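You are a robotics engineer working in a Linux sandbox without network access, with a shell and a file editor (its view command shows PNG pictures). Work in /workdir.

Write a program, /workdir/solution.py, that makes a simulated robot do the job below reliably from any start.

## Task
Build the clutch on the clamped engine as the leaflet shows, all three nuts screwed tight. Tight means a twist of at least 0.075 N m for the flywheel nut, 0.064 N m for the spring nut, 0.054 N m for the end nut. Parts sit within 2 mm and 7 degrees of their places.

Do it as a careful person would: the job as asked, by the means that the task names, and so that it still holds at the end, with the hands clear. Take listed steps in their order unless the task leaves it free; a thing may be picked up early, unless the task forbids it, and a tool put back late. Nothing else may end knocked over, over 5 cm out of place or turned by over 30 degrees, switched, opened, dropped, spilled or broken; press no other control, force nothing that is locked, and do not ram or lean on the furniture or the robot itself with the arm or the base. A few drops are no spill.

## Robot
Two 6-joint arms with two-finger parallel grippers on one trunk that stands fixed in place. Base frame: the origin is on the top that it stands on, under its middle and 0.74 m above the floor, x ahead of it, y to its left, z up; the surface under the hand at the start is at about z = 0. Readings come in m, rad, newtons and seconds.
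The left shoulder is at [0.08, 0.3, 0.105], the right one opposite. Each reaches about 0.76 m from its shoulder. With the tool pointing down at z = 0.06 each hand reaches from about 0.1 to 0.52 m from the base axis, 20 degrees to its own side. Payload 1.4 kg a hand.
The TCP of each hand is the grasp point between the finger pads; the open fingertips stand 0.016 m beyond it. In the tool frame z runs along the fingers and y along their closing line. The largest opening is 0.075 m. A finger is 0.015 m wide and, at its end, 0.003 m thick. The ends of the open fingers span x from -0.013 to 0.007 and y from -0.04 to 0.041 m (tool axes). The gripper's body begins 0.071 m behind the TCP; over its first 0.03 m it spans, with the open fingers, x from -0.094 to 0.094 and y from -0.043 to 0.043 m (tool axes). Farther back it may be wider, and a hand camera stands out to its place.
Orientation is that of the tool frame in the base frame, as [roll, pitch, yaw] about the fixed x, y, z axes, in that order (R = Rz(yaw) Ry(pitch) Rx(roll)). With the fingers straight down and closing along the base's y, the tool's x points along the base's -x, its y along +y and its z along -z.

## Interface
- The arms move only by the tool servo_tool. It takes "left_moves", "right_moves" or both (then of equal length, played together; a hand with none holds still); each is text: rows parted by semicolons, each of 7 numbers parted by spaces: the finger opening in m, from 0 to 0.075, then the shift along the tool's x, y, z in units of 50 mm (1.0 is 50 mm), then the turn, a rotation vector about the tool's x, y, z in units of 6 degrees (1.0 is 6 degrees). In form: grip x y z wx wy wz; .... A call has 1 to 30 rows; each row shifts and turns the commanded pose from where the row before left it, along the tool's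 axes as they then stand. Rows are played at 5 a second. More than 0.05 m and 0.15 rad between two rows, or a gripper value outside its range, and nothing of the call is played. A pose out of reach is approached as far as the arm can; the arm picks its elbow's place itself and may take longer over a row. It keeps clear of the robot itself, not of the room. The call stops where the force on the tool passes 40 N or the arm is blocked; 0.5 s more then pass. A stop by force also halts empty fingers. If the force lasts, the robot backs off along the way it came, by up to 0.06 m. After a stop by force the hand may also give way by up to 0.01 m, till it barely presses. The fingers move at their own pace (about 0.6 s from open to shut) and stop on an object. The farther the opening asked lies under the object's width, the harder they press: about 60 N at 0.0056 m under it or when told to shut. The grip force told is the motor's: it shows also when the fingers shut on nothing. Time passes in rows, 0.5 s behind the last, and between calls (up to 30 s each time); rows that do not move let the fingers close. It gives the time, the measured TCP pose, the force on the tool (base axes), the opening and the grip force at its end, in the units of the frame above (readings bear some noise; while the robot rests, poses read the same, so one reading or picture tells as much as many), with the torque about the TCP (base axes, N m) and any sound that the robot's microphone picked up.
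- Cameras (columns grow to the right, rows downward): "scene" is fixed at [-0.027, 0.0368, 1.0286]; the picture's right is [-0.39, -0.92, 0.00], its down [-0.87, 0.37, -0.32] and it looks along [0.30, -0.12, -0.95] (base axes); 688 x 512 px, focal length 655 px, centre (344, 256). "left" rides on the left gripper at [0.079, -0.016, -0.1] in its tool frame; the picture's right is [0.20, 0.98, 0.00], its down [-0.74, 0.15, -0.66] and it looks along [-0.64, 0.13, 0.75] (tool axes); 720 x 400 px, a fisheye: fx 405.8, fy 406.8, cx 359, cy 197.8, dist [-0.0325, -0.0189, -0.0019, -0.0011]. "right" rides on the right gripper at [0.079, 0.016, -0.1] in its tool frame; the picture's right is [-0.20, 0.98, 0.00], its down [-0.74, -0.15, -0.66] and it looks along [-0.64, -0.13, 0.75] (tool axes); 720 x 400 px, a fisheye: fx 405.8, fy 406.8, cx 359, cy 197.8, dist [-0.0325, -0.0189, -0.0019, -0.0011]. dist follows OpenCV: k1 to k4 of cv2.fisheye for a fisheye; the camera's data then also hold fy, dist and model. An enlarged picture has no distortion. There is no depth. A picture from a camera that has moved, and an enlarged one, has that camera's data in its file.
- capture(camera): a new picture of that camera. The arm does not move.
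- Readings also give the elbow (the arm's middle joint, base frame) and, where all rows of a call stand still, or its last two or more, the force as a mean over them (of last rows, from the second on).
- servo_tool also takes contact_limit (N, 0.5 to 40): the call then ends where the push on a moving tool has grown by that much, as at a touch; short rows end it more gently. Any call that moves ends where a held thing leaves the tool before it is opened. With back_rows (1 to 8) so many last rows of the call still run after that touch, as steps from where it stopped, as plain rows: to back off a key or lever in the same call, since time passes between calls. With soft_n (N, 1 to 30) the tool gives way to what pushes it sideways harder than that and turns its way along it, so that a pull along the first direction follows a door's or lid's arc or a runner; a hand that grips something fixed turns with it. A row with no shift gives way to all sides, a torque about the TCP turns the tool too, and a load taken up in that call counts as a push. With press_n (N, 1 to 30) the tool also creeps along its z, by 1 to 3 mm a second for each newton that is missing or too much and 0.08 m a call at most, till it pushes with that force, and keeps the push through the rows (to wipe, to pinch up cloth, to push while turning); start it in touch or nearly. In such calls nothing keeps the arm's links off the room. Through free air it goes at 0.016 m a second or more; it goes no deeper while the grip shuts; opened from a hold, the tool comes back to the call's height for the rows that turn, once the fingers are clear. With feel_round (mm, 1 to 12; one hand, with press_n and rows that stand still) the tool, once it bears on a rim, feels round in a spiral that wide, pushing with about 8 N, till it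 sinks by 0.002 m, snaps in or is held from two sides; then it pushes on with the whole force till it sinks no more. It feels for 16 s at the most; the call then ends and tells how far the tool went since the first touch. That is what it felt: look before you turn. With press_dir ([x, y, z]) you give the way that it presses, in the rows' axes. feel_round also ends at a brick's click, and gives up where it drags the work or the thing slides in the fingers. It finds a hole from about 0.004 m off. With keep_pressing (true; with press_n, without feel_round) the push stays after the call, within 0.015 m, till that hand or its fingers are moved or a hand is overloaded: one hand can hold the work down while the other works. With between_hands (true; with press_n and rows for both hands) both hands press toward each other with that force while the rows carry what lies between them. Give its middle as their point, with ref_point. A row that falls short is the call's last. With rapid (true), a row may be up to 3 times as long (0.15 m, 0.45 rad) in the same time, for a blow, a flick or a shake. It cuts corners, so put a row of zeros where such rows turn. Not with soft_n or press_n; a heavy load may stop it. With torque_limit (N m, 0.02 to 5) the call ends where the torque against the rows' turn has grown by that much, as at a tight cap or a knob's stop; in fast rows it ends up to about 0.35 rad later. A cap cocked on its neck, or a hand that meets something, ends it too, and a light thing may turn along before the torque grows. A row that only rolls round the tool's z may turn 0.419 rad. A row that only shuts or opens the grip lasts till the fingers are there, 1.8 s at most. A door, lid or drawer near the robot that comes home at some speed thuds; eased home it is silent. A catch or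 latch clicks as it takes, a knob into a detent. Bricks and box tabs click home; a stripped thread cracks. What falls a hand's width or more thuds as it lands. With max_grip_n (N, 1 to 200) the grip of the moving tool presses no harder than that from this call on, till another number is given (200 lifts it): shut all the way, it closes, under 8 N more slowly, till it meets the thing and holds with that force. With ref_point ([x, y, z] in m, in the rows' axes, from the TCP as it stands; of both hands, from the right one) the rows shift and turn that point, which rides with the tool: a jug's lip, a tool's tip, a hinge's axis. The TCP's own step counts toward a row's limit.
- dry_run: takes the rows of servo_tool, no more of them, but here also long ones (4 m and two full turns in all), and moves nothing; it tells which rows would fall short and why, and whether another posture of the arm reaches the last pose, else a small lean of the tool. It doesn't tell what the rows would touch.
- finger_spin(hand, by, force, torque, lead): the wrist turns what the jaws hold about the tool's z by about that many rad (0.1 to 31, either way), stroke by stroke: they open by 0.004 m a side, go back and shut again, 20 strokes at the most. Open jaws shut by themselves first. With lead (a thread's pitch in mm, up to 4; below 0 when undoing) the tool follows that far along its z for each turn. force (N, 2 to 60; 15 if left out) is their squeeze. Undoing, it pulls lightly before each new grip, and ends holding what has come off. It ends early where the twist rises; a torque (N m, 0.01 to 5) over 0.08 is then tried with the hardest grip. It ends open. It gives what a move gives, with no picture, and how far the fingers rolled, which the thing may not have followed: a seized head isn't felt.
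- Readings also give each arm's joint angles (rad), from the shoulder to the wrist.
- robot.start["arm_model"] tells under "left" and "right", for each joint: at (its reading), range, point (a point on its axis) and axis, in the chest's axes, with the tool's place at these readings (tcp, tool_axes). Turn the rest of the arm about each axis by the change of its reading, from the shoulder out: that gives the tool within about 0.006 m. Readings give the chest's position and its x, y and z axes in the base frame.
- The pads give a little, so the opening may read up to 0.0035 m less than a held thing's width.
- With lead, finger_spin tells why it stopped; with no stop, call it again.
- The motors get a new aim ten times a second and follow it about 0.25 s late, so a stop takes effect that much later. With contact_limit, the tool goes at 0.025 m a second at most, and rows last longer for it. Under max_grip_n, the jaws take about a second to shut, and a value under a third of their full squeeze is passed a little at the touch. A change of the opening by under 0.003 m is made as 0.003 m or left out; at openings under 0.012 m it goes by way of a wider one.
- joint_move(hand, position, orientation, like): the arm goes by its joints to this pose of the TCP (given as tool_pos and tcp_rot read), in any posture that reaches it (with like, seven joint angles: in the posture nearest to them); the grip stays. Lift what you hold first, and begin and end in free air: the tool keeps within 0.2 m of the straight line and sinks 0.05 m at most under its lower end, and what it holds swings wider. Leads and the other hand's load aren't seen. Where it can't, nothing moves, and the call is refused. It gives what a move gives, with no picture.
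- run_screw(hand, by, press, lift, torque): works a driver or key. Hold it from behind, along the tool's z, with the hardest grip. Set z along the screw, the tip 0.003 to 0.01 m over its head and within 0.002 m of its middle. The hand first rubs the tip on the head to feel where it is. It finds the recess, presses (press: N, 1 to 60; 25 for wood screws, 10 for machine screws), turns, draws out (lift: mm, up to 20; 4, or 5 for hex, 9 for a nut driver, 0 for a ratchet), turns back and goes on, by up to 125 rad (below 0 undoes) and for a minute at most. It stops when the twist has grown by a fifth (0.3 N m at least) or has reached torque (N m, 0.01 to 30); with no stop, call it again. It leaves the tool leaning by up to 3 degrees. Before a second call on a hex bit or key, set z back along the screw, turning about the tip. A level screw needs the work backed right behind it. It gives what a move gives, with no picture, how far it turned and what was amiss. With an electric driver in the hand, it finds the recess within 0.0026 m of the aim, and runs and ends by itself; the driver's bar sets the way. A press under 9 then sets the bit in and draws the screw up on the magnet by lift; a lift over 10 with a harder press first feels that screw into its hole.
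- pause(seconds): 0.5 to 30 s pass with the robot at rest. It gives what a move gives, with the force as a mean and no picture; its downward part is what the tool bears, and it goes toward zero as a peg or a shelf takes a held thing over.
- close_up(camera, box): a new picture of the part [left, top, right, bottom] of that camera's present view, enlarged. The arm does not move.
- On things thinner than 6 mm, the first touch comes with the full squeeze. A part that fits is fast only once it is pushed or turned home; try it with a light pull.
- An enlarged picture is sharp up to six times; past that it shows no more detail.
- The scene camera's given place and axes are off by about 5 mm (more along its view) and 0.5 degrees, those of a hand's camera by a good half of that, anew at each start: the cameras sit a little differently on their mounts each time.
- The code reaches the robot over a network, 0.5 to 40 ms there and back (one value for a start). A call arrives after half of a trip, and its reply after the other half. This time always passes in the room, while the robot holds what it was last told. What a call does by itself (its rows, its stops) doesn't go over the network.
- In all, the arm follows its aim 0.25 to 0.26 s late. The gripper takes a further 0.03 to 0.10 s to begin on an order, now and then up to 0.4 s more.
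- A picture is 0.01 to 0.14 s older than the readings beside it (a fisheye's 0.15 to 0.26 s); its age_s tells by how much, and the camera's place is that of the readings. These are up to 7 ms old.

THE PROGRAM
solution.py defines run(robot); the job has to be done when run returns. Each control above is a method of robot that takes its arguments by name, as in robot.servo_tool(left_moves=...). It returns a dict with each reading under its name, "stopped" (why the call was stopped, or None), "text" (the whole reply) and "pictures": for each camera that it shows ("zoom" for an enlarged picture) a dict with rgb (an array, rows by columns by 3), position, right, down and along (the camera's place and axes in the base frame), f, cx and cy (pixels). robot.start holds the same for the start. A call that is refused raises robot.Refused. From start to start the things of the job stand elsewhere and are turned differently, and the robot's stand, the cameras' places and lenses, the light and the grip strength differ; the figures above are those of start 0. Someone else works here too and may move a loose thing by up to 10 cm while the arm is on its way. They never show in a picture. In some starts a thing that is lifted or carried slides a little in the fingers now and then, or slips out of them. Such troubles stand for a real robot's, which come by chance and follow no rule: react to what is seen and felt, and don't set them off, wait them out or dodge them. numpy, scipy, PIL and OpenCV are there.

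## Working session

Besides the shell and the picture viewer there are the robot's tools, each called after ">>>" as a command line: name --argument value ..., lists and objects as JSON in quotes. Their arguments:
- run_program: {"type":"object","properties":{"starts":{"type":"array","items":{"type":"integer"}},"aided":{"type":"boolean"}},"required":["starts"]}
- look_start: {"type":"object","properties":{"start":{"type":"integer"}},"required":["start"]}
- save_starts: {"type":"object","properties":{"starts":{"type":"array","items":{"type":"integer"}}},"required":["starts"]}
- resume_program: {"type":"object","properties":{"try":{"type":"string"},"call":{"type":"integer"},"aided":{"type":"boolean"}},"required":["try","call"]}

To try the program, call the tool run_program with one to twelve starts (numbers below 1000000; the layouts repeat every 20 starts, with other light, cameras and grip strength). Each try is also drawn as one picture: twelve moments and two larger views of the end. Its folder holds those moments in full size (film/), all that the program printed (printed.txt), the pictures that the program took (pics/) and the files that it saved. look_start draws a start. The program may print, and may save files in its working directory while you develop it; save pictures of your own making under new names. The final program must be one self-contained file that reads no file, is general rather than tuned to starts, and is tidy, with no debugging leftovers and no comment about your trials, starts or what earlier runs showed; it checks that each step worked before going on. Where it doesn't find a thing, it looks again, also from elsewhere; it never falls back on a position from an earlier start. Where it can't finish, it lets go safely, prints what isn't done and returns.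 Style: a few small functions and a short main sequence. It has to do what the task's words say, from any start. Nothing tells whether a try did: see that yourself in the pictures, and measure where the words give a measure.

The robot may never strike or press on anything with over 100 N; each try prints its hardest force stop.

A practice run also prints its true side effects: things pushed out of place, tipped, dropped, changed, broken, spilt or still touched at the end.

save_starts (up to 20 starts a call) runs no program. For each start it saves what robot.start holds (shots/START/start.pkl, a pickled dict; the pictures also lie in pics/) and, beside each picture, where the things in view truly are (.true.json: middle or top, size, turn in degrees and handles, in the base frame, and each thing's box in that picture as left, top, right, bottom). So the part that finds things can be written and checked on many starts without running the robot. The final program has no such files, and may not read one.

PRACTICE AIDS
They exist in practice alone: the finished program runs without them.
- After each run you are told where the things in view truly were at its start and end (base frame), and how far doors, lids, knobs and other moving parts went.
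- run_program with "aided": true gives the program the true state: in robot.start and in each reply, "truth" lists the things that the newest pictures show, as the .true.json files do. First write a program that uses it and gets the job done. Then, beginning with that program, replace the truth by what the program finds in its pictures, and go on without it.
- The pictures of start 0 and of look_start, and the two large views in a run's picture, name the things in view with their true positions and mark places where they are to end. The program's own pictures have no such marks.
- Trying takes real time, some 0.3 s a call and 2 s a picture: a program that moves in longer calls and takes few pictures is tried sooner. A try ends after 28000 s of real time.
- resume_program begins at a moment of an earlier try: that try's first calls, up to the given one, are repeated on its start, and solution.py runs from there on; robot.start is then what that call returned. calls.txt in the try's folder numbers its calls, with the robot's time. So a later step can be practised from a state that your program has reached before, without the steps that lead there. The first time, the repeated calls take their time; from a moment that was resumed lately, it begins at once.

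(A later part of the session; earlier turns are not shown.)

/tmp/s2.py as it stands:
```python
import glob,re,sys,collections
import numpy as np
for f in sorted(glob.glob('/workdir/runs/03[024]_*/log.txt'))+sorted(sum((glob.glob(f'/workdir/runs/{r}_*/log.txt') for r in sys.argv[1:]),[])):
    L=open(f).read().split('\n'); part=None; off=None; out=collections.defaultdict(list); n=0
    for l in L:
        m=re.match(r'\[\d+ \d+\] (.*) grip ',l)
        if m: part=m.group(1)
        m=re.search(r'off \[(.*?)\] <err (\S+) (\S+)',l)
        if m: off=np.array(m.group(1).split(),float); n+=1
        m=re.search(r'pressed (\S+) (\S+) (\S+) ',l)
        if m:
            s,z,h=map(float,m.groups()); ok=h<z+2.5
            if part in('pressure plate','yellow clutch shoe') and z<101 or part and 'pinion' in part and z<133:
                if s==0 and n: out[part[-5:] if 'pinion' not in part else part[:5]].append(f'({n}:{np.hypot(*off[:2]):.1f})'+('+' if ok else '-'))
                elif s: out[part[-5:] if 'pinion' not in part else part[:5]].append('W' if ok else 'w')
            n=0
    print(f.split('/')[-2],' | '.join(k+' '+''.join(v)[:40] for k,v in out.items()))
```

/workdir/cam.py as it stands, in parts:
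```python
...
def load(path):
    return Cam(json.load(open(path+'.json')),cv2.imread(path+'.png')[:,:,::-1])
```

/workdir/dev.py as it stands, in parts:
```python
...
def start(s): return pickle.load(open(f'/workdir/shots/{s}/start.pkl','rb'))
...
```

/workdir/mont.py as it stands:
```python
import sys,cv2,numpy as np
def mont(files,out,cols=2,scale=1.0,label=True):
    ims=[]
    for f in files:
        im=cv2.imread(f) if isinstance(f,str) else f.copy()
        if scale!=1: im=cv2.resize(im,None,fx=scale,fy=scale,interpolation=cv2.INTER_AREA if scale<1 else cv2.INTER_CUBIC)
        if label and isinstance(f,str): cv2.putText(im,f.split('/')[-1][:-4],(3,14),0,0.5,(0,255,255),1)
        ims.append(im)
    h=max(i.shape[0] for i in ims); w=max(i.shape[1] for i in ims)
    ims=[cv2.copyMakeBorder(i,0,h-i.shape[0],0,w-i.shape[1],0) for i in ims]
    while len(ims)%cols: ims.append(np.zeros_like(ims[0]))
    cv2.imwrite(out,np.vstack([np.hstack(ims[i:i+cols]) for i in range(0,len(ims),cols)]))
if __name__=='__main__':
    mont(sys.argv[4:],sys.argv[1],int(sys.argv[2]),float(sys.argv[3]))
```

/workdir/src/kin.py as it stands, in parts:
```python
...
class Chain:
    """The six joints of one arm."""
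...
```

View /workdir/runs/045_start187/film.png

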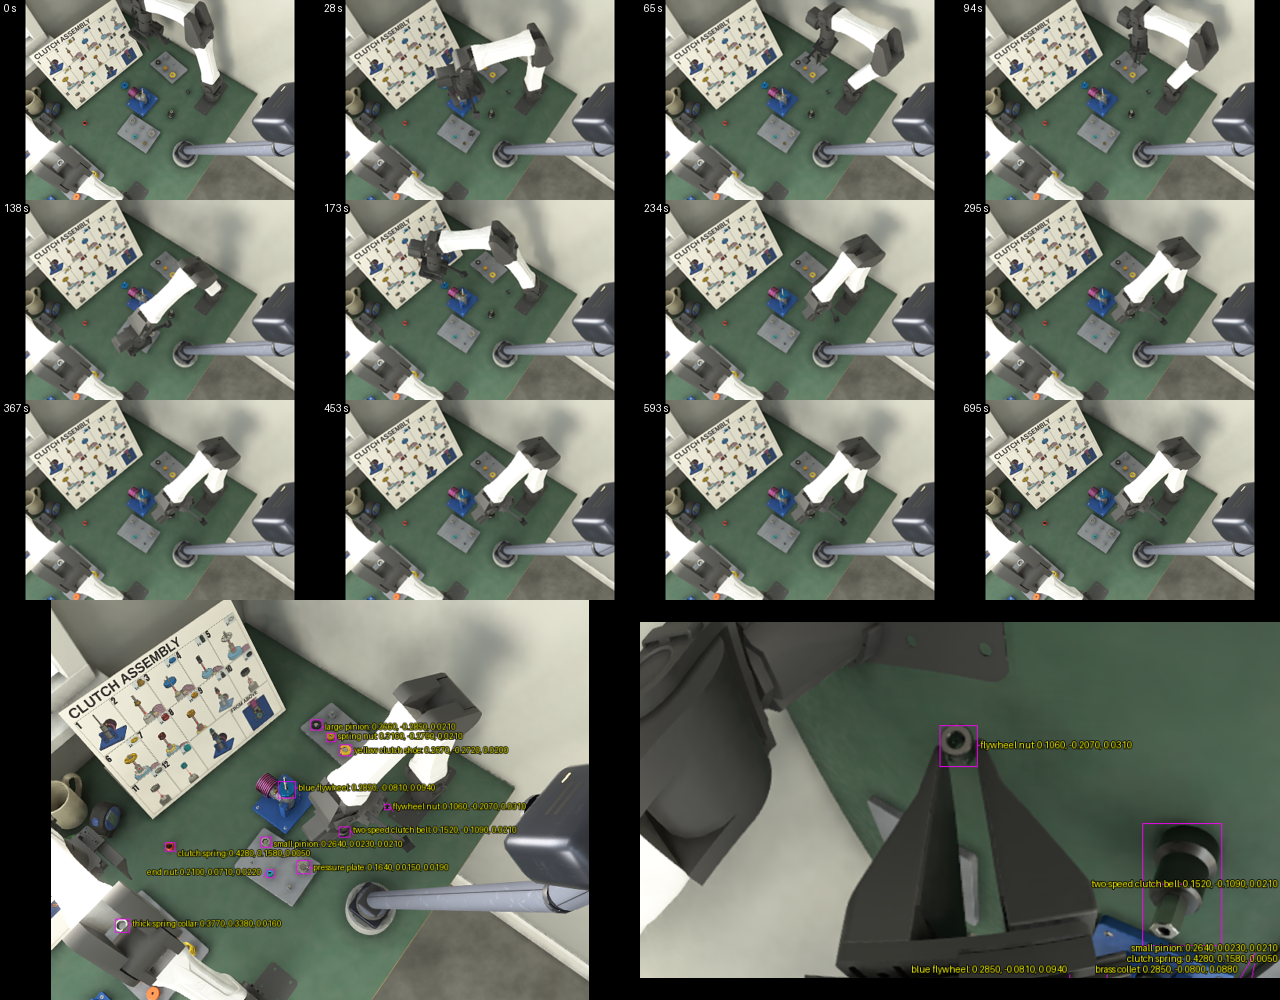

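```bash
cd /workdir; grep -h "STOP" runs/0[234]*/log.txt | grep -v 045_start187 | grep -i 'reach' | cut -c1-220 | sort | uniq | head -20; sed -n 176,184p runs/045_start187/calls.txt | cut -c1-300; for r in runs/045*; do echo $r; grep TROUBLE $r/log.txt | head -3; done; cat dev.py | head -60
```

```text
[100 171]   STOP None right hand out of reach, approached as far as the arm can: row 4 (row 4: the arm would meet the robot's body; short by 0.003 m and 0.0 rad) | right joints allow a turn about the tool's z of: [1.92, 
[100 187]   STOP None right hand out of reach, approached as far as the arm can: row 1 (row 1: the arm would meet the robot's body; short by 0.005 m and 0.052 rad) | right joints allow a turn about the tool's z of: [0.0,
[101 172]   STOP None right hand out of reach, approached as far as the arm can: row 1 (row 1: the arm would meet the robot's body; short by 0.008 m and 0.017 rad) | right joints allow a turn about the tool's z of: [1.92
[101 188]   STOP None right hand out of reach, approached as far as the arm can: row 1 (row 1: the arm would meet the robot's body; short by 0.005 m and 0.052 rad) | right joints allow a turn about the tool's z of: [0.0,
[102 172]   STOP None right hand out of reach, approached as far as the arm can: row 1 (row 1: the arm would meet the robot's body; short by 0.008 m and 0.017 rad) | right joints allow a turn about the tool's z of: [1.92
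[102 188]   STOP None right hand out of reach, approached as far as the arm can: row 1 (row 1: the arm would meet the robot's body; short by 0.006 m and 0.035 rad) | right joints allow a turn about the tool's z of: [0.0,
[103 173]   STOP None right hand out of reach, approached as far as the arm can: row 1 (row 1: the arm would meet the robot's body; short by 0.008 m and 0.017 rad) | right joints allow a turn about the tool's z of: [1.92
[103 177]   STOP None right hand out of reach, approached as far as the arm can: row 2 (row 2: the arm would meet the robot's body; short by 0.004 m and 0.0 rad) | right joints allow a turn about the tool's z of: [2.094,
[103 189]   STOP None right hand out of reach, approached as far as the arm can: row 1 (row 1: the arm would meet the robot's body; short by 0.005 m and 0.035 rad) | right joints allow a turn about the tool's z of: [0.0,
[1035 622]   STOP None right hand out of reach, approached as far as the arm can: row 1 (row 1: the arm would meet the robot's body; short by 0.005 m and 0.052 rad) | right joints allow a turn about the tool's z of: [0.0
[1036 623]   STOP None right hand out of reach, approached as far as the arm can: row 1 (row 1: the arm would meet the robot's body; short by 0.006 m and 0.052 rad) | right joints allow a turn about the tool's z of: [0.0
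[1037 624]   STOP None right hand out of reach, approached as far as the arm can: row 1 (row 1: the arm would meet the robot's body; short by 0.006 m and 0.052 rad) | right joints allow a turn about the tool's z of: [0.0
[104 174]   STOP None right hand out of reach, approached as far as the arm can: row 1 (row 1: the arm would meet the robot's body; short by 0.007 m and 0.017 rad) | right joints allow a turn about the tool's z of: [1.92
[104 178]   STOP None right hand out of reach, approached as far as the arm can: row 1 (row 1: the arm would meet the robot's body; short by 0.013 m and 0.035 rad) | right joints allow a turn about the tool's z of: [2.09
[104 190]   STOP None right hand out of reach, approached as far as the arm can: row 1 (row 1: the arm would meet the robot's body; short by 0.006 m and 0.035 rad) | right joints allow a turn about the tool's z of: [0.0,
[105 179]   STOP None right hand out of reach, approached as far as the arm can: row 1 (row 1: the arm would meet the robot's body; short by 0.013 m and 0.035 rad) | right joints allow a turn about the tool's z of: [2.09
[105 182]   STOP None right hand out of reach, approached as far as the arm can: row 1 (row 1: the arm would meet the robot's body; short by 0.005 m and 0.017 rad) | right joints allow a turn about the tool's z of: [2.09
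[105 191]   STOP None right hand out of reach, approached as far as the arm can: row 1 (row 1: the arm would meet the robot's body; short by 0.005 m and 0.052 rad) | right joints allow a turn about the tool's z of: [0.0,
[106 180]   STOP None right hand out of reach, approached as far as the arm can: row 1 (row 1: the arm would meet the robot's body; short by 0.013 m and 0.035 rad) | right joints allow a turn about the tool's z of: [2.09
[106 182]   STOP None right hand out of reach, approached as far as the arm can: row 1 (row 1: the arm would meet the robot's body; short by 0.004 m and 0.017 rad) | right joints allow a turn about the tool's z of: [2.09
176 262.8 s dry_run
177 262.8 s dry_run
178 262.9 s dry_run
179 262.9 s dry_run
180 266.4 s servo_tool
181 267.1 s servo_tool
182 267.9 s servo_tool
183 268.1 s dry_run
184 269.1 s dry_run
runs/045_start122
runs/045_start144
runs/045_start165
[108 183] TROUBLE the fingers do not get round the blue flywheel <z0 y26 t0>
[153 240] TROUBLE the flywheel nut is not where it was <z-1 y21 t95>
runs/045_start187
[182 268] TROUBLE the arm was stopped on its way <z20 y-31 t59>
[239 291] TROUBLE the arm was stopped on its way <z20 y-31 t59>
[296 314] TROUBLE the arm was stopped on its way <z20 y-31 t59>
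runs/045_start208
[147 266] TROUBLE the flywheel nut is not where it was <z-2 y-161 t94>
[228 430] TROUBLE the flywheel nut is not where it was <z0 y27 t0>
runs/045_start229
[103 171] TROUBLE the blue flywheel is not where it was <z0 y54 t0>
[176 309] TROUBLE there is no way to grip the flywheel nut <z7 y-152 t95>
runs/045_start251
[151 264] TROUBLE the flywheel nut is not where it was <z-2 y-21 t94>
import pickle,glob,json,sys,time,os
for _f in ['src/geo','src/view','src/kin','src/shapes','src/arm','src/bench','src/find','src/job','exp/dbg']:
    if os.path.exists(f'/workdir/{_f}.py'): exec(compile(open(f'/workdir/{_f}.py').read(),f'/workdir/{_f}.py','exec'))
from mont import mont
def note(*a): 
    if VERB[0]: print(*[round(float(x),3) if isinstance(x,float) else x for x in a])
VERB=[True]
def keep(v,*a,**k): return v
def loadpic(path): return unpack(pickle.load(open(path,'rb')))
def overlay(view,items,scale=1,covers=(),im=None):
    if im is None:
        im=(255*(view.rgb[:,:,::-1]/255.)**0.75).astype(np.uint8)
        if scale!=1: im=cv2.resize(im,None,fx=scale,fy=scale,interpolation=cv2.INTER_CUBIC)
    for k,(shape,T) in enumerate(items):
        P,t,_=visible_edges(view,shape,T,covers)
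        for u in view.project(apply(T,P)):
            u=(u+0.5)*scale-0.5
            cv2.circle(im,tuple(int(round(x*16)) for x in u),14,[(0,255,255),(0,0,255),(255,0,255),(0,255,0)][k%4],-1,cv2.LINE_AA,4)
    return im
def start(s): return pickle.load(open(f'/workdir/shots/{s}/start.pkl','rb'))
def truth(s):
    d={}
    for c in ['scene','right','left']:
        for t in json.load(open(f'/workdir/shots/{s%20}/pics/000_{c}.true.json'))['things']: d[t['name']]=t
    return d
_EX={0:.3355,1:.3355,2:.3355,3:.2855,4:.3355,5:.2855,6:.2855,7:.2855,8:.3355,9:.3355,10:.2855,11:.3355,12:.2855,13:.3355,14:.3355,15:.3355,16:.3355,17:.2855,18:.2855,19:.2855}
_EY={0:-.131,1:-.131,2:-.131,3:-.181,4:-.131,5:-.081,6:-.181,7:-.081,8:-.081,9:-.231,10:-.081,11:-.131,12:-.181,13:-.131,14:-.131,15:-.131,16:-.181,17:-.131,18:-.081,19:-.081}
def engine_at(s): return np.array([_EX[s%20]-.0005,_EY[s%20]+.001,0])
NAMED={p.name:p for p in PARTS}
def survey(path):
    path=sorted(glob.glob(f'/workdir/runs/{path}*'))[0]; d=pickle.load(open(path+'/survey.pkl','rb')); s=int(path.split('start')[-1])
    class R:
        start=d['start']
        def dry_run(**k): return {'text':''}
    A=Arm(R,'right'); A.__dict__.update(d['arm']); b=Bench(A); b.views=[unpack(v) for v in d['views']]
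    return b,{p:np.array(d['truth'][p.name]['centre'])-engine_at(s) for p in PARTS if p.name in d['truth']},d['truth']
def pics(run):
    d=sorted(glob.glob(f'/workdir/runs/{run}*'))[0]; return {int(f[-7:-4]):f for f in sorted(glob.glob(d+'/pic[0-9]*.pkl'))}
def show(run,ids,out='v/a.png',size=360,cols=4,fit=True):
    F=pics(run); ims=[]
    for i in ids:
        v=loadpic(F[i]); m=v.meta; items=[]
        if fit and m.get('fit') is not None: items=[(NAMED[m['name']].shape,m['fit'])]
        im=overlay(v,items); im=cv2.resize(im,(size,size*im.shape[0]//im.shape[1]),interpolation=cv2.INTER_AREA)
        cv2.putText(im,f"{i} {m.get('name','')[-12:]} {m.get('what','')} {m.get('quality',0):.2f}",(3,14),0,0.5,(0,255,255),1); ims.append(im)
    mont(ims,out,cols)
def at_calls(pairs,out='v/a.png',size=440,cols=3,fit=True):
    ims=[]
    for run,calls in pairs:
        for i,f in pics(run).items():
            m=pickle.load(open(f,'rb'))
            if m.get('call') in calls:
                v=unpack(m); im=overlay(v,[(NAMED[m['name']].shape,m['fit'])] if fit and m.get('fit') is not None else []); im=cv2.resize(im,(size,size*im.shape[0]//im.shape[1]),interpolation=cv2.INTER_AREA)
                cv2.putText(im,f"{run[-2:]} c{m['call']} #{i} {m.get('name','')[-12:]} {m.get('what','')} {m.get('quality',0):.2f}",(3,14),0,0.5,(0,255,255),1); ims.append(im)
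    mont(ims,out,cols)
```

```bash
cd /workdir; grep -c "STOP.*robot's body" runs/0*/log.txt | grep -v ':0'; grep -c "STOP.*out of reach" runs/0*/log.txt | grep -v ':0'; grep -h "STOP.*out of reach" runs/0*/log.txt | grep -v "robot's body" | cut -c1-250 | head; ls exp; grep -l dry_run exp/* old/* 2>/dev/null; for r in 165 208 229; do grep -B8 -A3 TROUBLE runs/045_start$r/log.txt | grep -v '  search' | cut -c1-200; done
```

```text
runs/008_start12/log.txt:3
runs/030_start15/log.txt:7
runs/030_start4/log.txt:1
runs/030_start5/log.txt:3
runs/030_start6/log.txt:15
runs/032_start7/log.txt:1
runs/045_start165/log.txt:5
runs/045_start187/log.txt:57
runs/008_start12/log.txt:7
runs/029_start15/log.txt:19
runs/030_start15/log.txt:8
runs/030_start4/log.txt:1
runs/030_start5/log.txt:3
runs/030_start6/log.txt:15
runs/032_start11/log.txt:1
runs/032_start7/log.txt:1
runs/034_start17/log.txt:1
runs/034_start7/log.txt:1
runs/043_start61/log.txt:12
runs/045_start165/log.txt:5
runs/045_start187/log.txt:57
STOP None ['right hand out of reach, approached as far as the arm can: row 3 (row 3: joint 4 at its end (1 is at the shoulder); short by 0.004 m and 0.017 rad)']
STOP None ['right hand out of reach, approached as far as the arm can: row 1 (row 1: joint 4 at its end (1 is at the shoulder); short by 0.006 m and 0.017 rad)']
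STOP None ['right hand out of reach, approached as far as the arm can: row 8 (row 8: joint 6 at its end (1 is at the shoulder); short by 0.005 m and 0.07 rad)']
STOP None ['right hand out of reach, approached as far as the arm can: row 1 (row 1: joint 6 at its end (1 is at the shoulder); short by 0.004 m and 0.035 rad)']
[495 986]   STOP None right hand out of reach, approached as far as the arm can: row 10 (row 10: joint 4 at its end (1 is at the shoulder); short by 0.002 m and 0.07 rad) | right joints allow a turn about the tool's z of: [2.618, -1.571]
[501 999]   STOP None right hand out of reach, approached as far as the arm can: row 10 (row 10: joint 4 at its end (1 is at the shoulder); short by 0.003 m and 0.122 rad) | right joints allow a turn about the tool's z of: [2.793, -1.396]
[507 1011]   STOP None right hand out of reach, approached as far as the arm can: row 10 (row 10: joint 4 at its end (1 is at the shoulder); short by 0.003 m and 0.07 rad) | right joints allow a turn about the tool's z of: [2.618, -1.571]
[513 1023]   STOP None right hand out of reach, approached as far as the arm can: row 12 (row 12: joint 4 at its end (1 is at the shoulder); short by 0.003 m and 0.07 rad) | right joints allow a turn about the tool's z of: [2.443, -1.745]
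[519 1036]   STOP None right hand out of reach, approached as far as the arm can: row 12 (row 12: joint 4 at its end (1 is at the shoulder); short by 0.003 m and 0.07 rad) | right joints allow a turn about the tool's z of: [2.443, -1.745]
[525 1050]   STOP None right hand out of reach, approached as far as the arm can: row 13 (row 13: joint 4 at its end (1 is at the shoulder); short by 0.003 m and 0.122 rad) | right joints allow a turn about the tool's z of: [2.443, -1.745]
base.py
base2.py
base3.py
cal_engine.py
cal_engine2.py
cal_fing.py
cal_parts.py
cal_parts2.py
cal_parts3.py
dbg.py
e1.py
e10.py
e11.py
e12.py
e13.py
e14.py
e2.py
e3.py
e4.py
e5.py
e6.py
e7.py
e8.py
e9.py
eng_T.pkl
eng_T2.pkl
eng_T3.pkl
fit_arm.py
fit_poses.py
grid.py
j1.py
j2.py
k1.py
k2.py
poses.pkl
r1.py
s1.py
showparts.py
top.py
w1.py
w2.py
exp/k1.py
[98 171]   inspect 0.86 0.97 [ 0.57  0.09  0.8   0.7  -0.78  5.44] <err 1.2 -3.1 1.1 yaw -1 z0 t0>
[102 176]   inspect 0.78 0.99 [0.5  1.17 0.47 0.01 0.09 0.75] <err 1.2 -1.9 1.5 yaw 0 z0 t0>
[103 177]   STOP None right hand out of reach, approached as far as the arm can: row 2 (row 2: the arm would meet the robot's body; short by 0.004 m and 0.0 rad) | right joints allow a turn about the 
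[104 178]   STOP None right hand out of reach, approached as far as the arm can: row 1 (row 1: the arm would meet the robot's body; short by 0.013 m and 0.035 rad) | right joints allow a turn about th
[105 179]   STOP None right hand out of reach, approached as far as the arm can: row 1 (row 1: the arm would meet the robot's body; short by 0.013 m and 0.035 rad) | right joints allow a turn about th
[106 180]   STOP None right hand out of reach, approached as far as the arm can: row 1 (row 1: the arm would meet the robot's body; short by 0.013 m and 0.035 rad) | right joints allow a turn about th
[107 180]   STOP None right hand out of reach, approached as far as the arm can: row 1 (row 1: the arm would meet the robot's body; short by 0.013 m and 0.035 rad) | right joints allow a turn about th
[107 180]   at [-9.1   1.42 -9.56 -0.37 -1.14  0.95] [ 2.9 -0.4  2.9]
[108 183] TROUBLE the fingers do not get round the blue flywheel <z0 y26 t0>
[116 183] blue flywheel grip 0.89 lean 20 open 0.051 [0.   0.   0.05]
[119 187]   inspect 0.84 0.97 [ 0.13  0.19  0.23  0.09 -0.23 -0.51] <err 1.2 -1.7 1.8 yaw -0 z0 t0>
[123 192]   inspect 0.74 0.95 [-0.55 -1.1  -0.38 -0.25  0.05  1.92] <err 1.2 -2.9 1.4 yaw 2 z0 t0>
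--
[139 221]   pressed 0.0 85.9 87.2 [-3.3 -2.3 -2.1] <err 0.8 -0.3 -0.8 yaw -0 z88 t0> at [1.05 0.02]
[142 223]   engine 0.81 [-0.23 -0.2  -0.26 -0.16  0.1  -0.04]
[143 223]   on shaft blue flywheel 0 0.85 0.7 [  0.21   0.31  86.24   0.16   0.11 120.69] z 86.5 <err 0.0 0.0 0.5 yaw -0 z86 t0>
[143 223] STATE 02 call 143 real 208 cpu 36
[145 228] flywheel nut grip 0.04 lean 0 open 0.03 [0.   0.   0.05]
[148 235]   engine 0.85 [ 0.79 -1.11 -0.91 -0.18  0.11  0.15]
[149 235]   inspect 0.93 0.65 [ 0.06 -2.33  0.11  0.31 -0.2  -0.27] <err 0.3 0.2 -0.3 yaw -1 z-2 t94>
[153 240]   inspect 0.0 0.01 [ -0.56  -2.21  -0.74  -0.03   0.   -10.  ] <err -26.8 -71.2 -0.3 yaw -6 z-1 t95>
[153 240] TROUBLE the flywheel nut is not where it was <z-1 y21 t95>
[155 246] lookout [-0.11  0.04  0.14] -173 unseen 0.72 236
[160 252] lookout [-0.04 -0.12  0.17] 179 unseen 0.554 171
[165 260] lookout [-0.11  0.04  0.14] -23 unseen 0.435 127
[131 233]   pressed 0.0 85.9 91.5 [1.7 2.5 7.1] <err -0.2 -0.0 -0.5 yaw -0 z92 t0> at [1.24 0.25]
[133 240]   pressed 1.2 85.9 86.1 [2.2 2.8 2.5] <err -0.4 0.5 0.1 yaw 1 z86 t0> at [0.79 0.05]
[136 243]   engine 0.84 [-0.43 -0.63  0.12  0.02  0.01 -0.01]
[137 243]   on shaft blue flywheel 0 0.84 0.92 [ 0.88  0.19 86.19  0.2   0.41 68.75] z 87.1 <err -1.0 0.0 1.1 yaw 1 z86 t0>
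[137 243] STATE 02 call 137 real 236 cpu 47
[139 248] flywheel nut grip 3.44 lean 44 open 0.03 [0.   0.   0.05]
[143 261]   inspect 0.91 0.72 [-0.56 -2.46 -1.46  0.84 -1.84 -0.8 ] <err -0.5 1.0 -0.2 yaw -1 z-2 t94>
[147 266]   inspect 0.55 0.13 [ 0.73 -0.34  2.85  4.76 -0.95 -3.76] <err -1.1 -1.8 -1.2 yaw -0 z-2 t94>
[147 266] TROUBLE the flywheel nut is not where it was <z-2 y-161 t94>
[150 278] lookout [-0.16 -0.04  0.14] -152 unseen 0.75 284
[155 281] lookout [-0.09 -0.04  0.2 ] -166 unseen 0.556 206
[160 288] lookout [-0.09  0.04  0.14] -35 unseen 0.424 140
--
[204 351] flywheel nut grip 6.76 lean 44 open 0.03 [0.   0.   0.05]
[208 388]   inspect 0.92 0.66 [ 0.9  -0.48 -5.63  1.52 -2.07 -0.75] <err -0.9 0.5 -0.3 yaw -15 z-4 t93>
[212 393]   inspect 0.97 0.29 [-0.19 -0.38 -0.1  -0.13 -0.02 -0.1 ] <err -1.2 0.6 0.0 yaw -15 z-4 t93>
[216 399]   at [ 0.4  -0.32 -0.39 -0.01 -0.14 -0.02] [1.6 0.6 0.2]
[220 404]   held 0.97 [-0.15 -0.11 -0.15  0.25 -0.71 -0.22] y 0.27 0.011 <err -1.5 0.6 0.5 yaw -11 z41 t93>
[220 404] lay [-188.     70.     10.13] tilt 13
[225 427]   down [ 0.71  0.43 -0.02  0.   -0.44 -0.41] [-1.9  -1.66  2.12]
[228 430]   inspect 0.41 0.98 [-3.74  1.08  0.63  1.73 -0.67 -7.5 ] <err 0.8 -3.2 0.4 yaw -6 z0 t0>
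[228 430] TROUBLE the flywheel nut is not where it was <z0 y27 t0>
[230 436] lookout [-0.16  0.04  0.14] -174 unseen 0.756 287
[235 440] lookout [-0.09 -0.04  0.17] 164 unseen 0.574 206
[240 445] lookout [-0.09 -0.12  0.14] -122 unseen 0.434 143
[90 153]   pressed 0.0 138.9 137.8 [2.7 1.7 0.5] <err -0.1 0.5 0.9 yaw 0 z137 t1> at [-0.27 -0.46]
[91 158]   pressed 0.0 85.9 85.8 [ 1. -1.  1.] <err -0.6 0.2 -0.1 yaw 0 z85 t0> at [-0.5   0.31]
[94 160]   engine 0.88 [-0.43 -0.57 -0.1   0.   -0.02  0.09]
[95 160]   on shaft brass collet 0 0.84 0.41 [  0.32  -0.26  84.16  -0.06  -0.22 -30.38] z 84.4 <err 0.0 0.0 0.5 yaw 0 z84 t0>
[95 160] STATE 01 call 95 real 162 cpu 27
[99 164] blue flywheel grip 0.92 lean 11 open 0.051 [0.   0.   0.06]
[102 171]   engine 0.82 [-0.96  0.34  0.25 -0.32  0.52  0.05]
[103 171]   inspect 0.0 0.06 [ 9.58 -7.26 -0.12  0.   -0.    0.  ] <err 23.3 -58.9 -1.0 yaw 1 z0 t0>
[103 171] TROUBLE the blue flywheel is not where it was <z0 y54 t0>
[106 183] lookout [-0.09  0.19  0.17] 175 unseen 0.736 281
[111 190] lookout [-0.09  0.27  0.14] 2 unseen 0.538 195
[117 202] lookout [-0.09  0.03  0.17] 149 unseen 0.391 125
--
[167 295]   held 0.89 [-0.    0.02 -0.03  0.23  0.11 -0.29] y 0.13 0.035 <err 1.0 -0.0 -0.2 yaw -0 z148 t0>
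[168 295]   engine 0.85 [ 0.43  0.15  0.1  -0.06  0.09 -0.02]
[168 295]   off [-0.48  0.27 -0.78  0.08  0.52 -0.33] <err 0.5 0.0 -0.4 yaw -0 z148 t0>
[169 297]   pressed 0.0 138.9 137.5 [0.4 1.2 2.2] <err -0.0 0.3 -0.5 yaw 0 z138 t0> at [1.01 0.06]
[170 301]   pressed 0.0 85.9 86.0 [4.2 1.2 4.5] <err -0.2 -0.1 0.0 yaw 0 z86 t0> at [-0.24 -0.08]
[173 305]   engine 0.84 [-0.31 -0.23  0.09 -0.02 -0.09 -0.01]
[174 305]   on shaft blue flywheel 0 0.83 0.94 [ 0.05 -0.26 86.15  0.41  0.37 30.51] z 86.2 <err 0.0 0.0 0.2 yaw 1 z86 t0>
[174 305] STATE 02 call 174 real 265 cpu 52
[176 309] TROUBLE there is no way to grip the flywheel nut <z7 y-152 t95>
[180 333] lookout [-0.02  0.19  0.14] -14 unseen 0.738 277
[185 340] lookout [-0.16  0.11  0.14] -151 unseen 0.548 201
[190 347] lookout [-0.02  0.03  0.14] -38 unseen 0.4 131
```

```bash
cd /workdir; cat exp/k1.py; cat exp/k2.py | head -30; ./py - <<'EOF'
from dev import *
s=start(7); c=Chain(s['arm_model']['right'],np.array(s['chest position']))
print(c.points,c.axes,c.limits,c.rest,c.tool,sep='\n')
EOF
```

```text
def run(robot):
    robot=Count(robot); arm=Arm(robot,'right'); arm.take(robot.pause(seconds=0.5)); arm.command=arm.reading
    rng=np.random.default_rng(1); S=arm.chain.points[0]; out=[]
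    while len(out)<1500:
        r,a=rng.uniform(0.08,0.24),rng.uniform(-50,110)*DEG
        if len(out)%4==0: r,a=rng.uniform(0.15,0.36),rng.uniform(70,105)*DEG
        p=np.r_[S[:2]+r*np.array([np.cos(a),np.sin(a)]),rng.choice([0.015,0.03,0.06])]
        H=leaning_hand(p,a+rng.uniform(-2,2),rng.uniform(-35,47)*DEG); q=arm.chain.solve(H)
        if arm.chain.slack(q)<0.03: continue
        g=arm.gaps(q,[column(np.eye(4),46,0,90),column(np.eye(4),26,0,900)],0.04)[0]
        if g>0.07 or g<-0.03: continue
        P=arm.chain.forward(np.linspace(arm.q,q,13))
        steps=[untwist(inverse(A)@B)/np.r_[[0.05]*3,[6*DEG]*3] for A,B in zip(P,P[1:])]
        try: rep=robot.dry_run(right_moves='; '.join(' '.join(f'{x:.6f}' for x in (0.04,*s)) for s in steps)); t=rep['text']
        except robot.Refused as e: t='REFUSED '+str(e)
        out.append((q,g,t))
    pickle.dump((out,robot.start['arm_model'],robot.start['chest position']),open('dry.pkl','wb'))
def run(robot):
    b=load_state(robot,'/workdir/runs/032_start8/state_06.pkl'); A=b.arm; r=A.robot
    A.take(r.pause(seconds=0.5)); A.command=A.reading; A.opening=A.width; b.loose.pop(SPRING_NUT); b.built[SPRING_NUT]=upright(EZ*0.1162,0)
    out=b.outward(np.zeros(3))
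    def snap(tag):
        seen,v=b.see_hand(); note(tag,'model',apply(A.pose,EZ*FINGERTIP)/MM,'seen',None if seen is None else apply(seen,EZ*FINGERTIP)/MM,A.width,A.force,truth_of(SPRING_NUT))
        keep(A.look([EZ*0.11,EZ*0.135],0.02),tag)
    for k in range(4):
        z=0.1182; start=(z,out+1.7,0)
        sweep(A,round_shaft(b),start); A.nudge(hand_at(EZ*z,out+1.7,0)); snap('open')
        A.grip(0,max_grip_n=25); snap('g1'); A.grip(0); snap('g2')
        sweep(A,start,(z-0.0004,out-1.7,0),torque_limit=0.096); snap('end'); open_up(A,14*MM)
[[ 0.06 -0.3   0.06]
 [ 0.08 -0.3   0.1 ]
 [ 0.2  -0.3   0.34]
 [ 0.45 -0.3   0.36]
 [ 0.48 -0.3   0.29]
 [ 0.44 -0.3   0.25]]
[[ 0.    0.    1.  ]
 [-0.01  1.    0.  ]
 [-0.01  1.    0.  ]
 [-0.01  1.    0.  ]
 [-1.   -0.01  0.03]
 [-0.03  0.   -1.  ]]
[[-2.58  3.02]
 [-1.54  2.06]
 [ 0.03  3.05]
 [-1.54  1.54]
 [ 0.03  3.11]
 [-2.06  2.06]]
[0.01 0.45 1.28 1.43 1.57 0.  ]
[[-1.   -0.   -0.03  0.4 ]
 [-0.    1.    0.   -0.3 ]
 [ 0.03  0.   -1.    0.12]
 [ 0.    0.    0.    1.  ]]
```

```bash
cd /workdir; awk '/STATE 02/{f=1} /STATE 03/{f=0} f' runs/045_start229/log.txt | grep -v '  search\|lookout\|engine\|stroke' | cut -c1-170; grep 'found flywheel nut' runs/045_start229/log.txt; ./py - <<'EOF'
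import pickle,glob,collections,re
f=glob.glob('/workdir/runs/*/dry.pkl'); print(f)
out,_,_=pickle.load(open(f[0],'rb'))
c=collections.Counter(re.sub(r'0\.\d+','#',t)[:200] for q,g,t in out)
for k,v in c.most_common(14): print(v,repr(k))
EOF
./py /tmp/s2.py 045 | tail -50
```

```text
[174 305] STATE 02 call 174 real 265 cpu 52
[176 309] TROUBLE there is no way to grip the flywheel nut <z7 y-152 t95>
[232 406] chart [-0.01  0.04  0.  ] (np.float64(-0.35899999999999993), np.float64(0.3420000000000007)) [268. -16.   0.   0.   0.   0.] [ 61.24 133.46   0.     0.     0.  
[232 406] found yellow clutch shoe standing 0.97 [ -53.15 -152.87   20.55] <err 0.9 1.1 0.6 yaw -0 z17 t0>
[232 406] found end nut standing 0.95 [ 68.   158.14  21.2 ] <err -0.0 -0.9 -0.8 yaw 0 z17 t0>
[232 406] found spring nut standing 0.86 [  -4.59 -155.17   20.39] <err -0.6 0.8 -0.6 yaw 0 z17 t0>
[232 406] found clutch spring standing 0.97 [102.47 -83.69   7.1 ] <err -0.5 -1.7 2.1 yaw 0 z0 t0>
[232 406] found two-speed clutch bell standing 0.85 [-78.23  94.93  21.51] <err -2.2 -0.1 0.5 yaw 1 z0 t0>
[232 406] found pressure plate standing 0.92 [  7.94 120.64  18.17] <err 1.9 -1.4 -0.8 yaw -1 z17 t0>
[232 406] found large pinion standing 0.9 [  46.89 -159.     20.24] <err 0.9 -1.0 -0.8 yaw -1 z17 t0>
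[232 406] found small pinion standing 0.99 [103.92  93.9   20.26] <err 0.9 -2.1 -0.7 yaw -1 z17 t0>
[232 406] found flywheel nut lying 0.86 [28.66 24.96 14.62] <err 0.7 -1.0 -0.4 yaw 9 z7 t95>
[232 406] flywheel nut grip 6.43 lean 30 open 0.02 [-0.01  0.02  0.03]
[236 441]   inspect 0.93 0.77 [ 0.53 -0.14 -0.69  0.68  1.14  0.41] <err 1.2 -0.4 -1.0 yaw 4 z7 t95>
[240 446]   inspect 0.91 0.47 [ 0.09  1.45  0.45  0.88 -0.47  0.12] <err 1.4 -1.8 -1.1 yaw 3 z7 t95>
[242 449]   at [-0.37 -0.19 -0.84 -0.15  0.05 -0.09] [-2.3  0.7  0.4]
[246 454]   held 0.79 [ -1.14   0.24   1.35   0.64  -2.05 -21.62] y 0.1 0.013 <err -0.9 -0.1 0.9 yaw -9 z35 t93>
[246 454] lay [-174.  210.    7.] tilt 90
[250 487]   down [-0.07  0.4   1.49  0.21 -0.39  0.14] [ 0.45 -1.43  2.28]
[253 490]   inspect 0.91 0.84 [-3.06  1.62  2.82 -1.29  2.65  0.66] <err -2.6 -2.5 0.2 yaw 3 z-4 t95>
[253 490] flywheel nut grip 2.72 lean 44 open 0.03 [0.   0.   0.05]
[256 498]   inspect 0.9 0.82 [ 0.8   0.44 -0.97 -1.42  0.97  0.21] <err -2.7 -1.5 -0.8 yaw 1 z-4 t95>
[260 504]   inspect 0.94 0.59 [-0.47 -0.13  0.89  0.51  0.24  0.81] <err -2.7 -2.4 -0.5 yaw 1 z-4 t95>
[262 507]   at [-0.49  0.29 -0.22  0.01 -0.19  0.04] [ 0.6  0.8 -0.3]
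[266 512]   held 0.94 [-0.09 -0.03 -0.07  0.68 -0.78  4.95] y 0.08 0.012 <err -2.1 -2.5 0.0 yaw 1 z40 t93>
[266 512] lay [-174.    210.     10.18] tilt 14
[271 533]   down [-0.45 -0.12 -0.22  0.13 -0.09 -0.14] [-1.77 -1.44  2.12]
[274 536]   inspect 0.94 0.94 [-1.5  -1.61  1.84  1.21  1.05  2.34] <err -1.8 -2.9 1.6 yaw 0 z0 t0>
[274 536] flywheel nut grip 0.72 lean 18 open 0.028 [0.   0.   0.05]
[277 544]   inspect 0.89 0.8 [ 1.84 -1.02 -2.25 -0.79 -0.77  0.69] <err -1.9 -1.0 -0.7 yaw 1 z0 t0>
[281 550]   inspect 0.86 0.12 [ 0.18  0.31 -0.54  0.79  0.59 -0.67] <err -2.2 -0.9 -1.3 yaw 0 z0 t0>
[283 552]   at [-0.11 -0.24  1.   -0.35 -0.02 -0.2 ] [-0.5  1.3 -0.3]
[287 558]   held 0.75 [ 0.7  -0.78 -0.64  0.24 -0.66 -0.05] y -0.08 0.011 <err -1.7 1.0 -1.7 yaw 0 z50 t1>
[291 567]   held 0.83 [-1.39  1.99  2.28 -1.03 -1.74  0.35] y 0.3 0.011 <err 0.0 -0.1 0.6 yaw -0 z149 t1>
[292 567]   off [-2.18  1.99  1.53 -1.28 -1.03  0.36] <err -0.1 0.1 0.7 yaw -0 z149 t1>
[295 570]   off [ 0.47 -0.45  0.47 -0.2  -0.16 -0.17] <err -0.4 0.2 0.6 yaw 0 z148 t1>
[298 574]   off [ 0.24  0.76  0.15  0.17 -0.07  0.19] <err -0.5 0.6 0.3 yaw -0 z148 t1>
[301 577]   off [ 0.18 -0.15 -0.5   0.02  0.06  0.02] <err 0.2 0.1 0.7 yaw 1 z147 t1>
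[302 578]   pressed 0.0 138.9 137.8 [1.5 0.6 1.3] <err -0.9 0.0 0.5 yaw 1 z137 t1> at [ 0.07 -0.03]
[303 582]   pressed 0.0 98.8 99.9 [2.6 0.6 3.9] <err -0.5 -0.1 0.7 yaw 1 z99 t0> at [-0.61  0.05]
[307 585]   on shaft flywheel nut 0 0.96 0.65 [ 0.49  0.12 99.29  0.17  0.02 58.38] z 99.7 <err 0.0 0.0 0.4 yaw 0 z99 t0>
[389 830]   STOP stopped in row 8 (right hand): the torque grew by the amount asked; the commanded pose is now the measured one right joints allow a turn about the tool's
[395 838]   STOP stopped in row 2 (right hand): the torque grew by the amount asked; the commanded pose is now the measured one right joints allow a turn about the tool's
[399 843]   on shaft flywheel nut 0 0.94 0.41 [ 0.18 -0.02 94.8   0.08  0.18 59.27] z 95.1 <err 0.0 0.0 0.8 yaw 1 z94 t0>
[401 843]   key blue flywheel True 0.68 0.56 [-0.1  -0.2  86.26] change -1 <err 0.0 0.0 -0.1 yaw 0 z86 t0>
[64 98] found flywheel nut lying 0.9 [27.61 26.22 15.82] <err -0.4 0.2 0.8 yaw 6 z7 t95>
[148 247] found flywheel nut lying 0.83 [29.01 23.4  13.81] <err 1.0 -2.6 -1.2 yaw 8 z7 t95>
[232 406] found flywheel nut lying 0.86 [28.66 24.96 14.62] <err 0.7 -1.0 -0.4 yaw 9 z7 t95>
['/workdir/runs/031_start0/dry.pkl']
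819 'every row is in reach'
113 "right hand would fall short: row 11, 12 (row 11: the arm would meet the robot's body; short by # m and # rad; no clear posture reaches the last pose from here)"
87 "right hand would fall short: row 12 (row 12: the arm would meet the robot's body; short by # m and # rad; no clear posture reaches the last pose from here; it does with the tool turned by [-#, #, #] r"
75 "right hand would fall short: row 12 (row 12: the arm would meet the robot's body; short by # m and # rad; no clear posture reaches the last pose from here)"
62 "right hand would fall short: row 12 (row 12: the arm would meet the robot's body; short by # m and # rad; no clear posture reaches the last pose from here; it does with the tool turned by [-#, #, -#] "
60 "right hand would fall short: row 10, 11, 12 (row 10: the arm would meet the robot's body; short by # m and # rad; no clear posture reaches the last pose from here)"
36 "right hand would fall short: row 11, 12 (row 11: the arm would meet the robot's body; short by # m and # rad; no clear posture reaches the last pose from here; it does with the tool turned by [-#, #, "
34 "right hand would fall short: row 12 (row 12: the arm would meet the robot's body; short by # m and # rad; no clear posture reaches the last pose from here; it does with the tool turned by [-#, -#, #] "
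29 "right hand would fall short: row 12 (row 12: the arm would meet the robot's body; short by # m and # rad; no clear posture reaches the last pose from here; it does with the tool turned by [#, #, #] ra"
24 "right hand would fall short: row 10, 11, 12 (row 10: the arm would meet the robot's body; short by # m and # rad; no clear posture reaches the last pose from here; it does with the tool turned by [-#,"
23 "right hand would fall short: row 12 (row 12: the arm would meet the robot's body; short by # m and # rad; no clear posture reaches the last pose from here; it does with the tool turned by [#, #, -#] r"
19 "right hand would fall short: row 9, 10, 11, 12 (row 9: the arm would meet the robot's body; short by # m and # rad; no clear posture reaches the last pose from here)"
17 "right hand would fall short: row 12 (row 12: the arm would meet the robot's body; short by # m and # rad; no clear posture reaches the last pose from here; it does with the tool turned by [-#, -#, -#]"
17 "right hand would fall short: row 10, 11, 12 (row 10: the arm would meet the robot's body; short by # m and # rad; no clear posture reaches the last pose from here; it does with the tool turned by [#, "
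030_start1 plate (4:0.7)-wW |  shoe (2:0.4)+ | large (4:1.4)+ | small (4:0.2)+
030_start15 plate (2:0.5)+ |  shoe (1:0.4)-ww(2:0.3)+ | large (1:0.4)+ | small (4:0.2)+
030_start2 plate (3:0.3)+ |  shoe (3:0.4)-W | large (3:0.2)+ | small (1:0.0)+
030_start4 plate (2:0.3)+ |  shoe (4:0.3)+ | large (3:0.4)+ | small (4:0.5)+
030_start5 plate (2:0.4)+ |  shoe (1:0.2)+ | large (2:0.2)+ | small (3:0.1)+
030_start6 plate (3:0.2)+ |  shoe (4:0.4)+ | large (1:0.4)+ | small (4:0.8)+
032_start10 plate (2:0.4)-W |  shoe (4:0.4)-W | large (1:0.3)+ | small (2:0.3)+
032_start11 plate (4:0.5)-W
032_start13 plate (4:0.4)-wW |  shoe (4:1.1)-W | large (2:0.4)+ | small (1:0.3)+
032_start14 plate (4:0.4)+ |  shoe (4:0.4)+ | large (1:0.4)+ | small (4:0.5)+
032_start16 plate (2:0.5)+ |  shoe (3:0.5)+ | large (1:0.4)+ | small (2:0.4)+
032_start7 plate (1:0.4)+ |  shoe (2:0.5)-ww(2:0.1)-wW | large (2:0.2)+ | small (1:0.3)+
032_start8 plate (4:0.4)+ |  shoe (2:0.3)+ | large (2:0.1)+ | small (1:0.4)-ww(3:0.1)-ww(2:0.4)-ww(4:0.7)-ww
034_start11 plate (4:0.4)+ |  shoe (3:0.1)+ | large (1:0.4)+ | small (3:0.1)+
034_start17 plate (4:1.1)-ww(2:0.4)-ww(2:0.3)-ww(4:0.4)-ww |  shoe (4:5.1)-ww(1:0.2)-ww(1:0.2)-ww(4:0.6)-ww
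034_start18 plate (1:0.4)+ |  shoe (1:0.2)+ | large (2:0.4)+ | small (2:0.2)+
034_start3 plate (4:1.7)-wW |  shoe (4:0.8)-W | large (2:0.3)+ | small (2:0.1)+
034_start7 plate (3:0.1)+ |  shoe (3:0.4)+ | large (1:0.2)+ | small (1:0.4)+
034_start8 plate (4:0.4)+ |  shoe (2:0.2)+ | large (4:1.3)+ | small (2:0.3)+
034_start9 plate (2:0.1)+ |  shoe (2:0.3)+ | large (3:0.5)+ | small (1:0.2)+
045_start122 plate (1:0.5)+ |  shoe (1:0.3)-W | large (1:0.2)+ | small (1:0.1)+
045_start144 plate (1:0.3)+ |  shoe (4:0.3)+ | large (4:0.5)+ | small (3:0.5)+
045_start165 plate (3:0.4)+ |  shoe (3:0.3)+ | large (1:0.4)+ | small (2:0.2)+
045_start187 
045_start208 plate (2:0.5)+ |  shoe (3:0.3)+ | large (1:0.3)+ | small (2:0.3)+
045_start229 plate (2:0.2)-W(1:0.4)-W |  shoe (4:0.3)-W | large (1:0.2)+ | small (1:0.1)+
045_start251 plate (2:0.4)+ |  shoe (4:0.3)+ | large (2:0.4)+ | small (5:1.7)+
```

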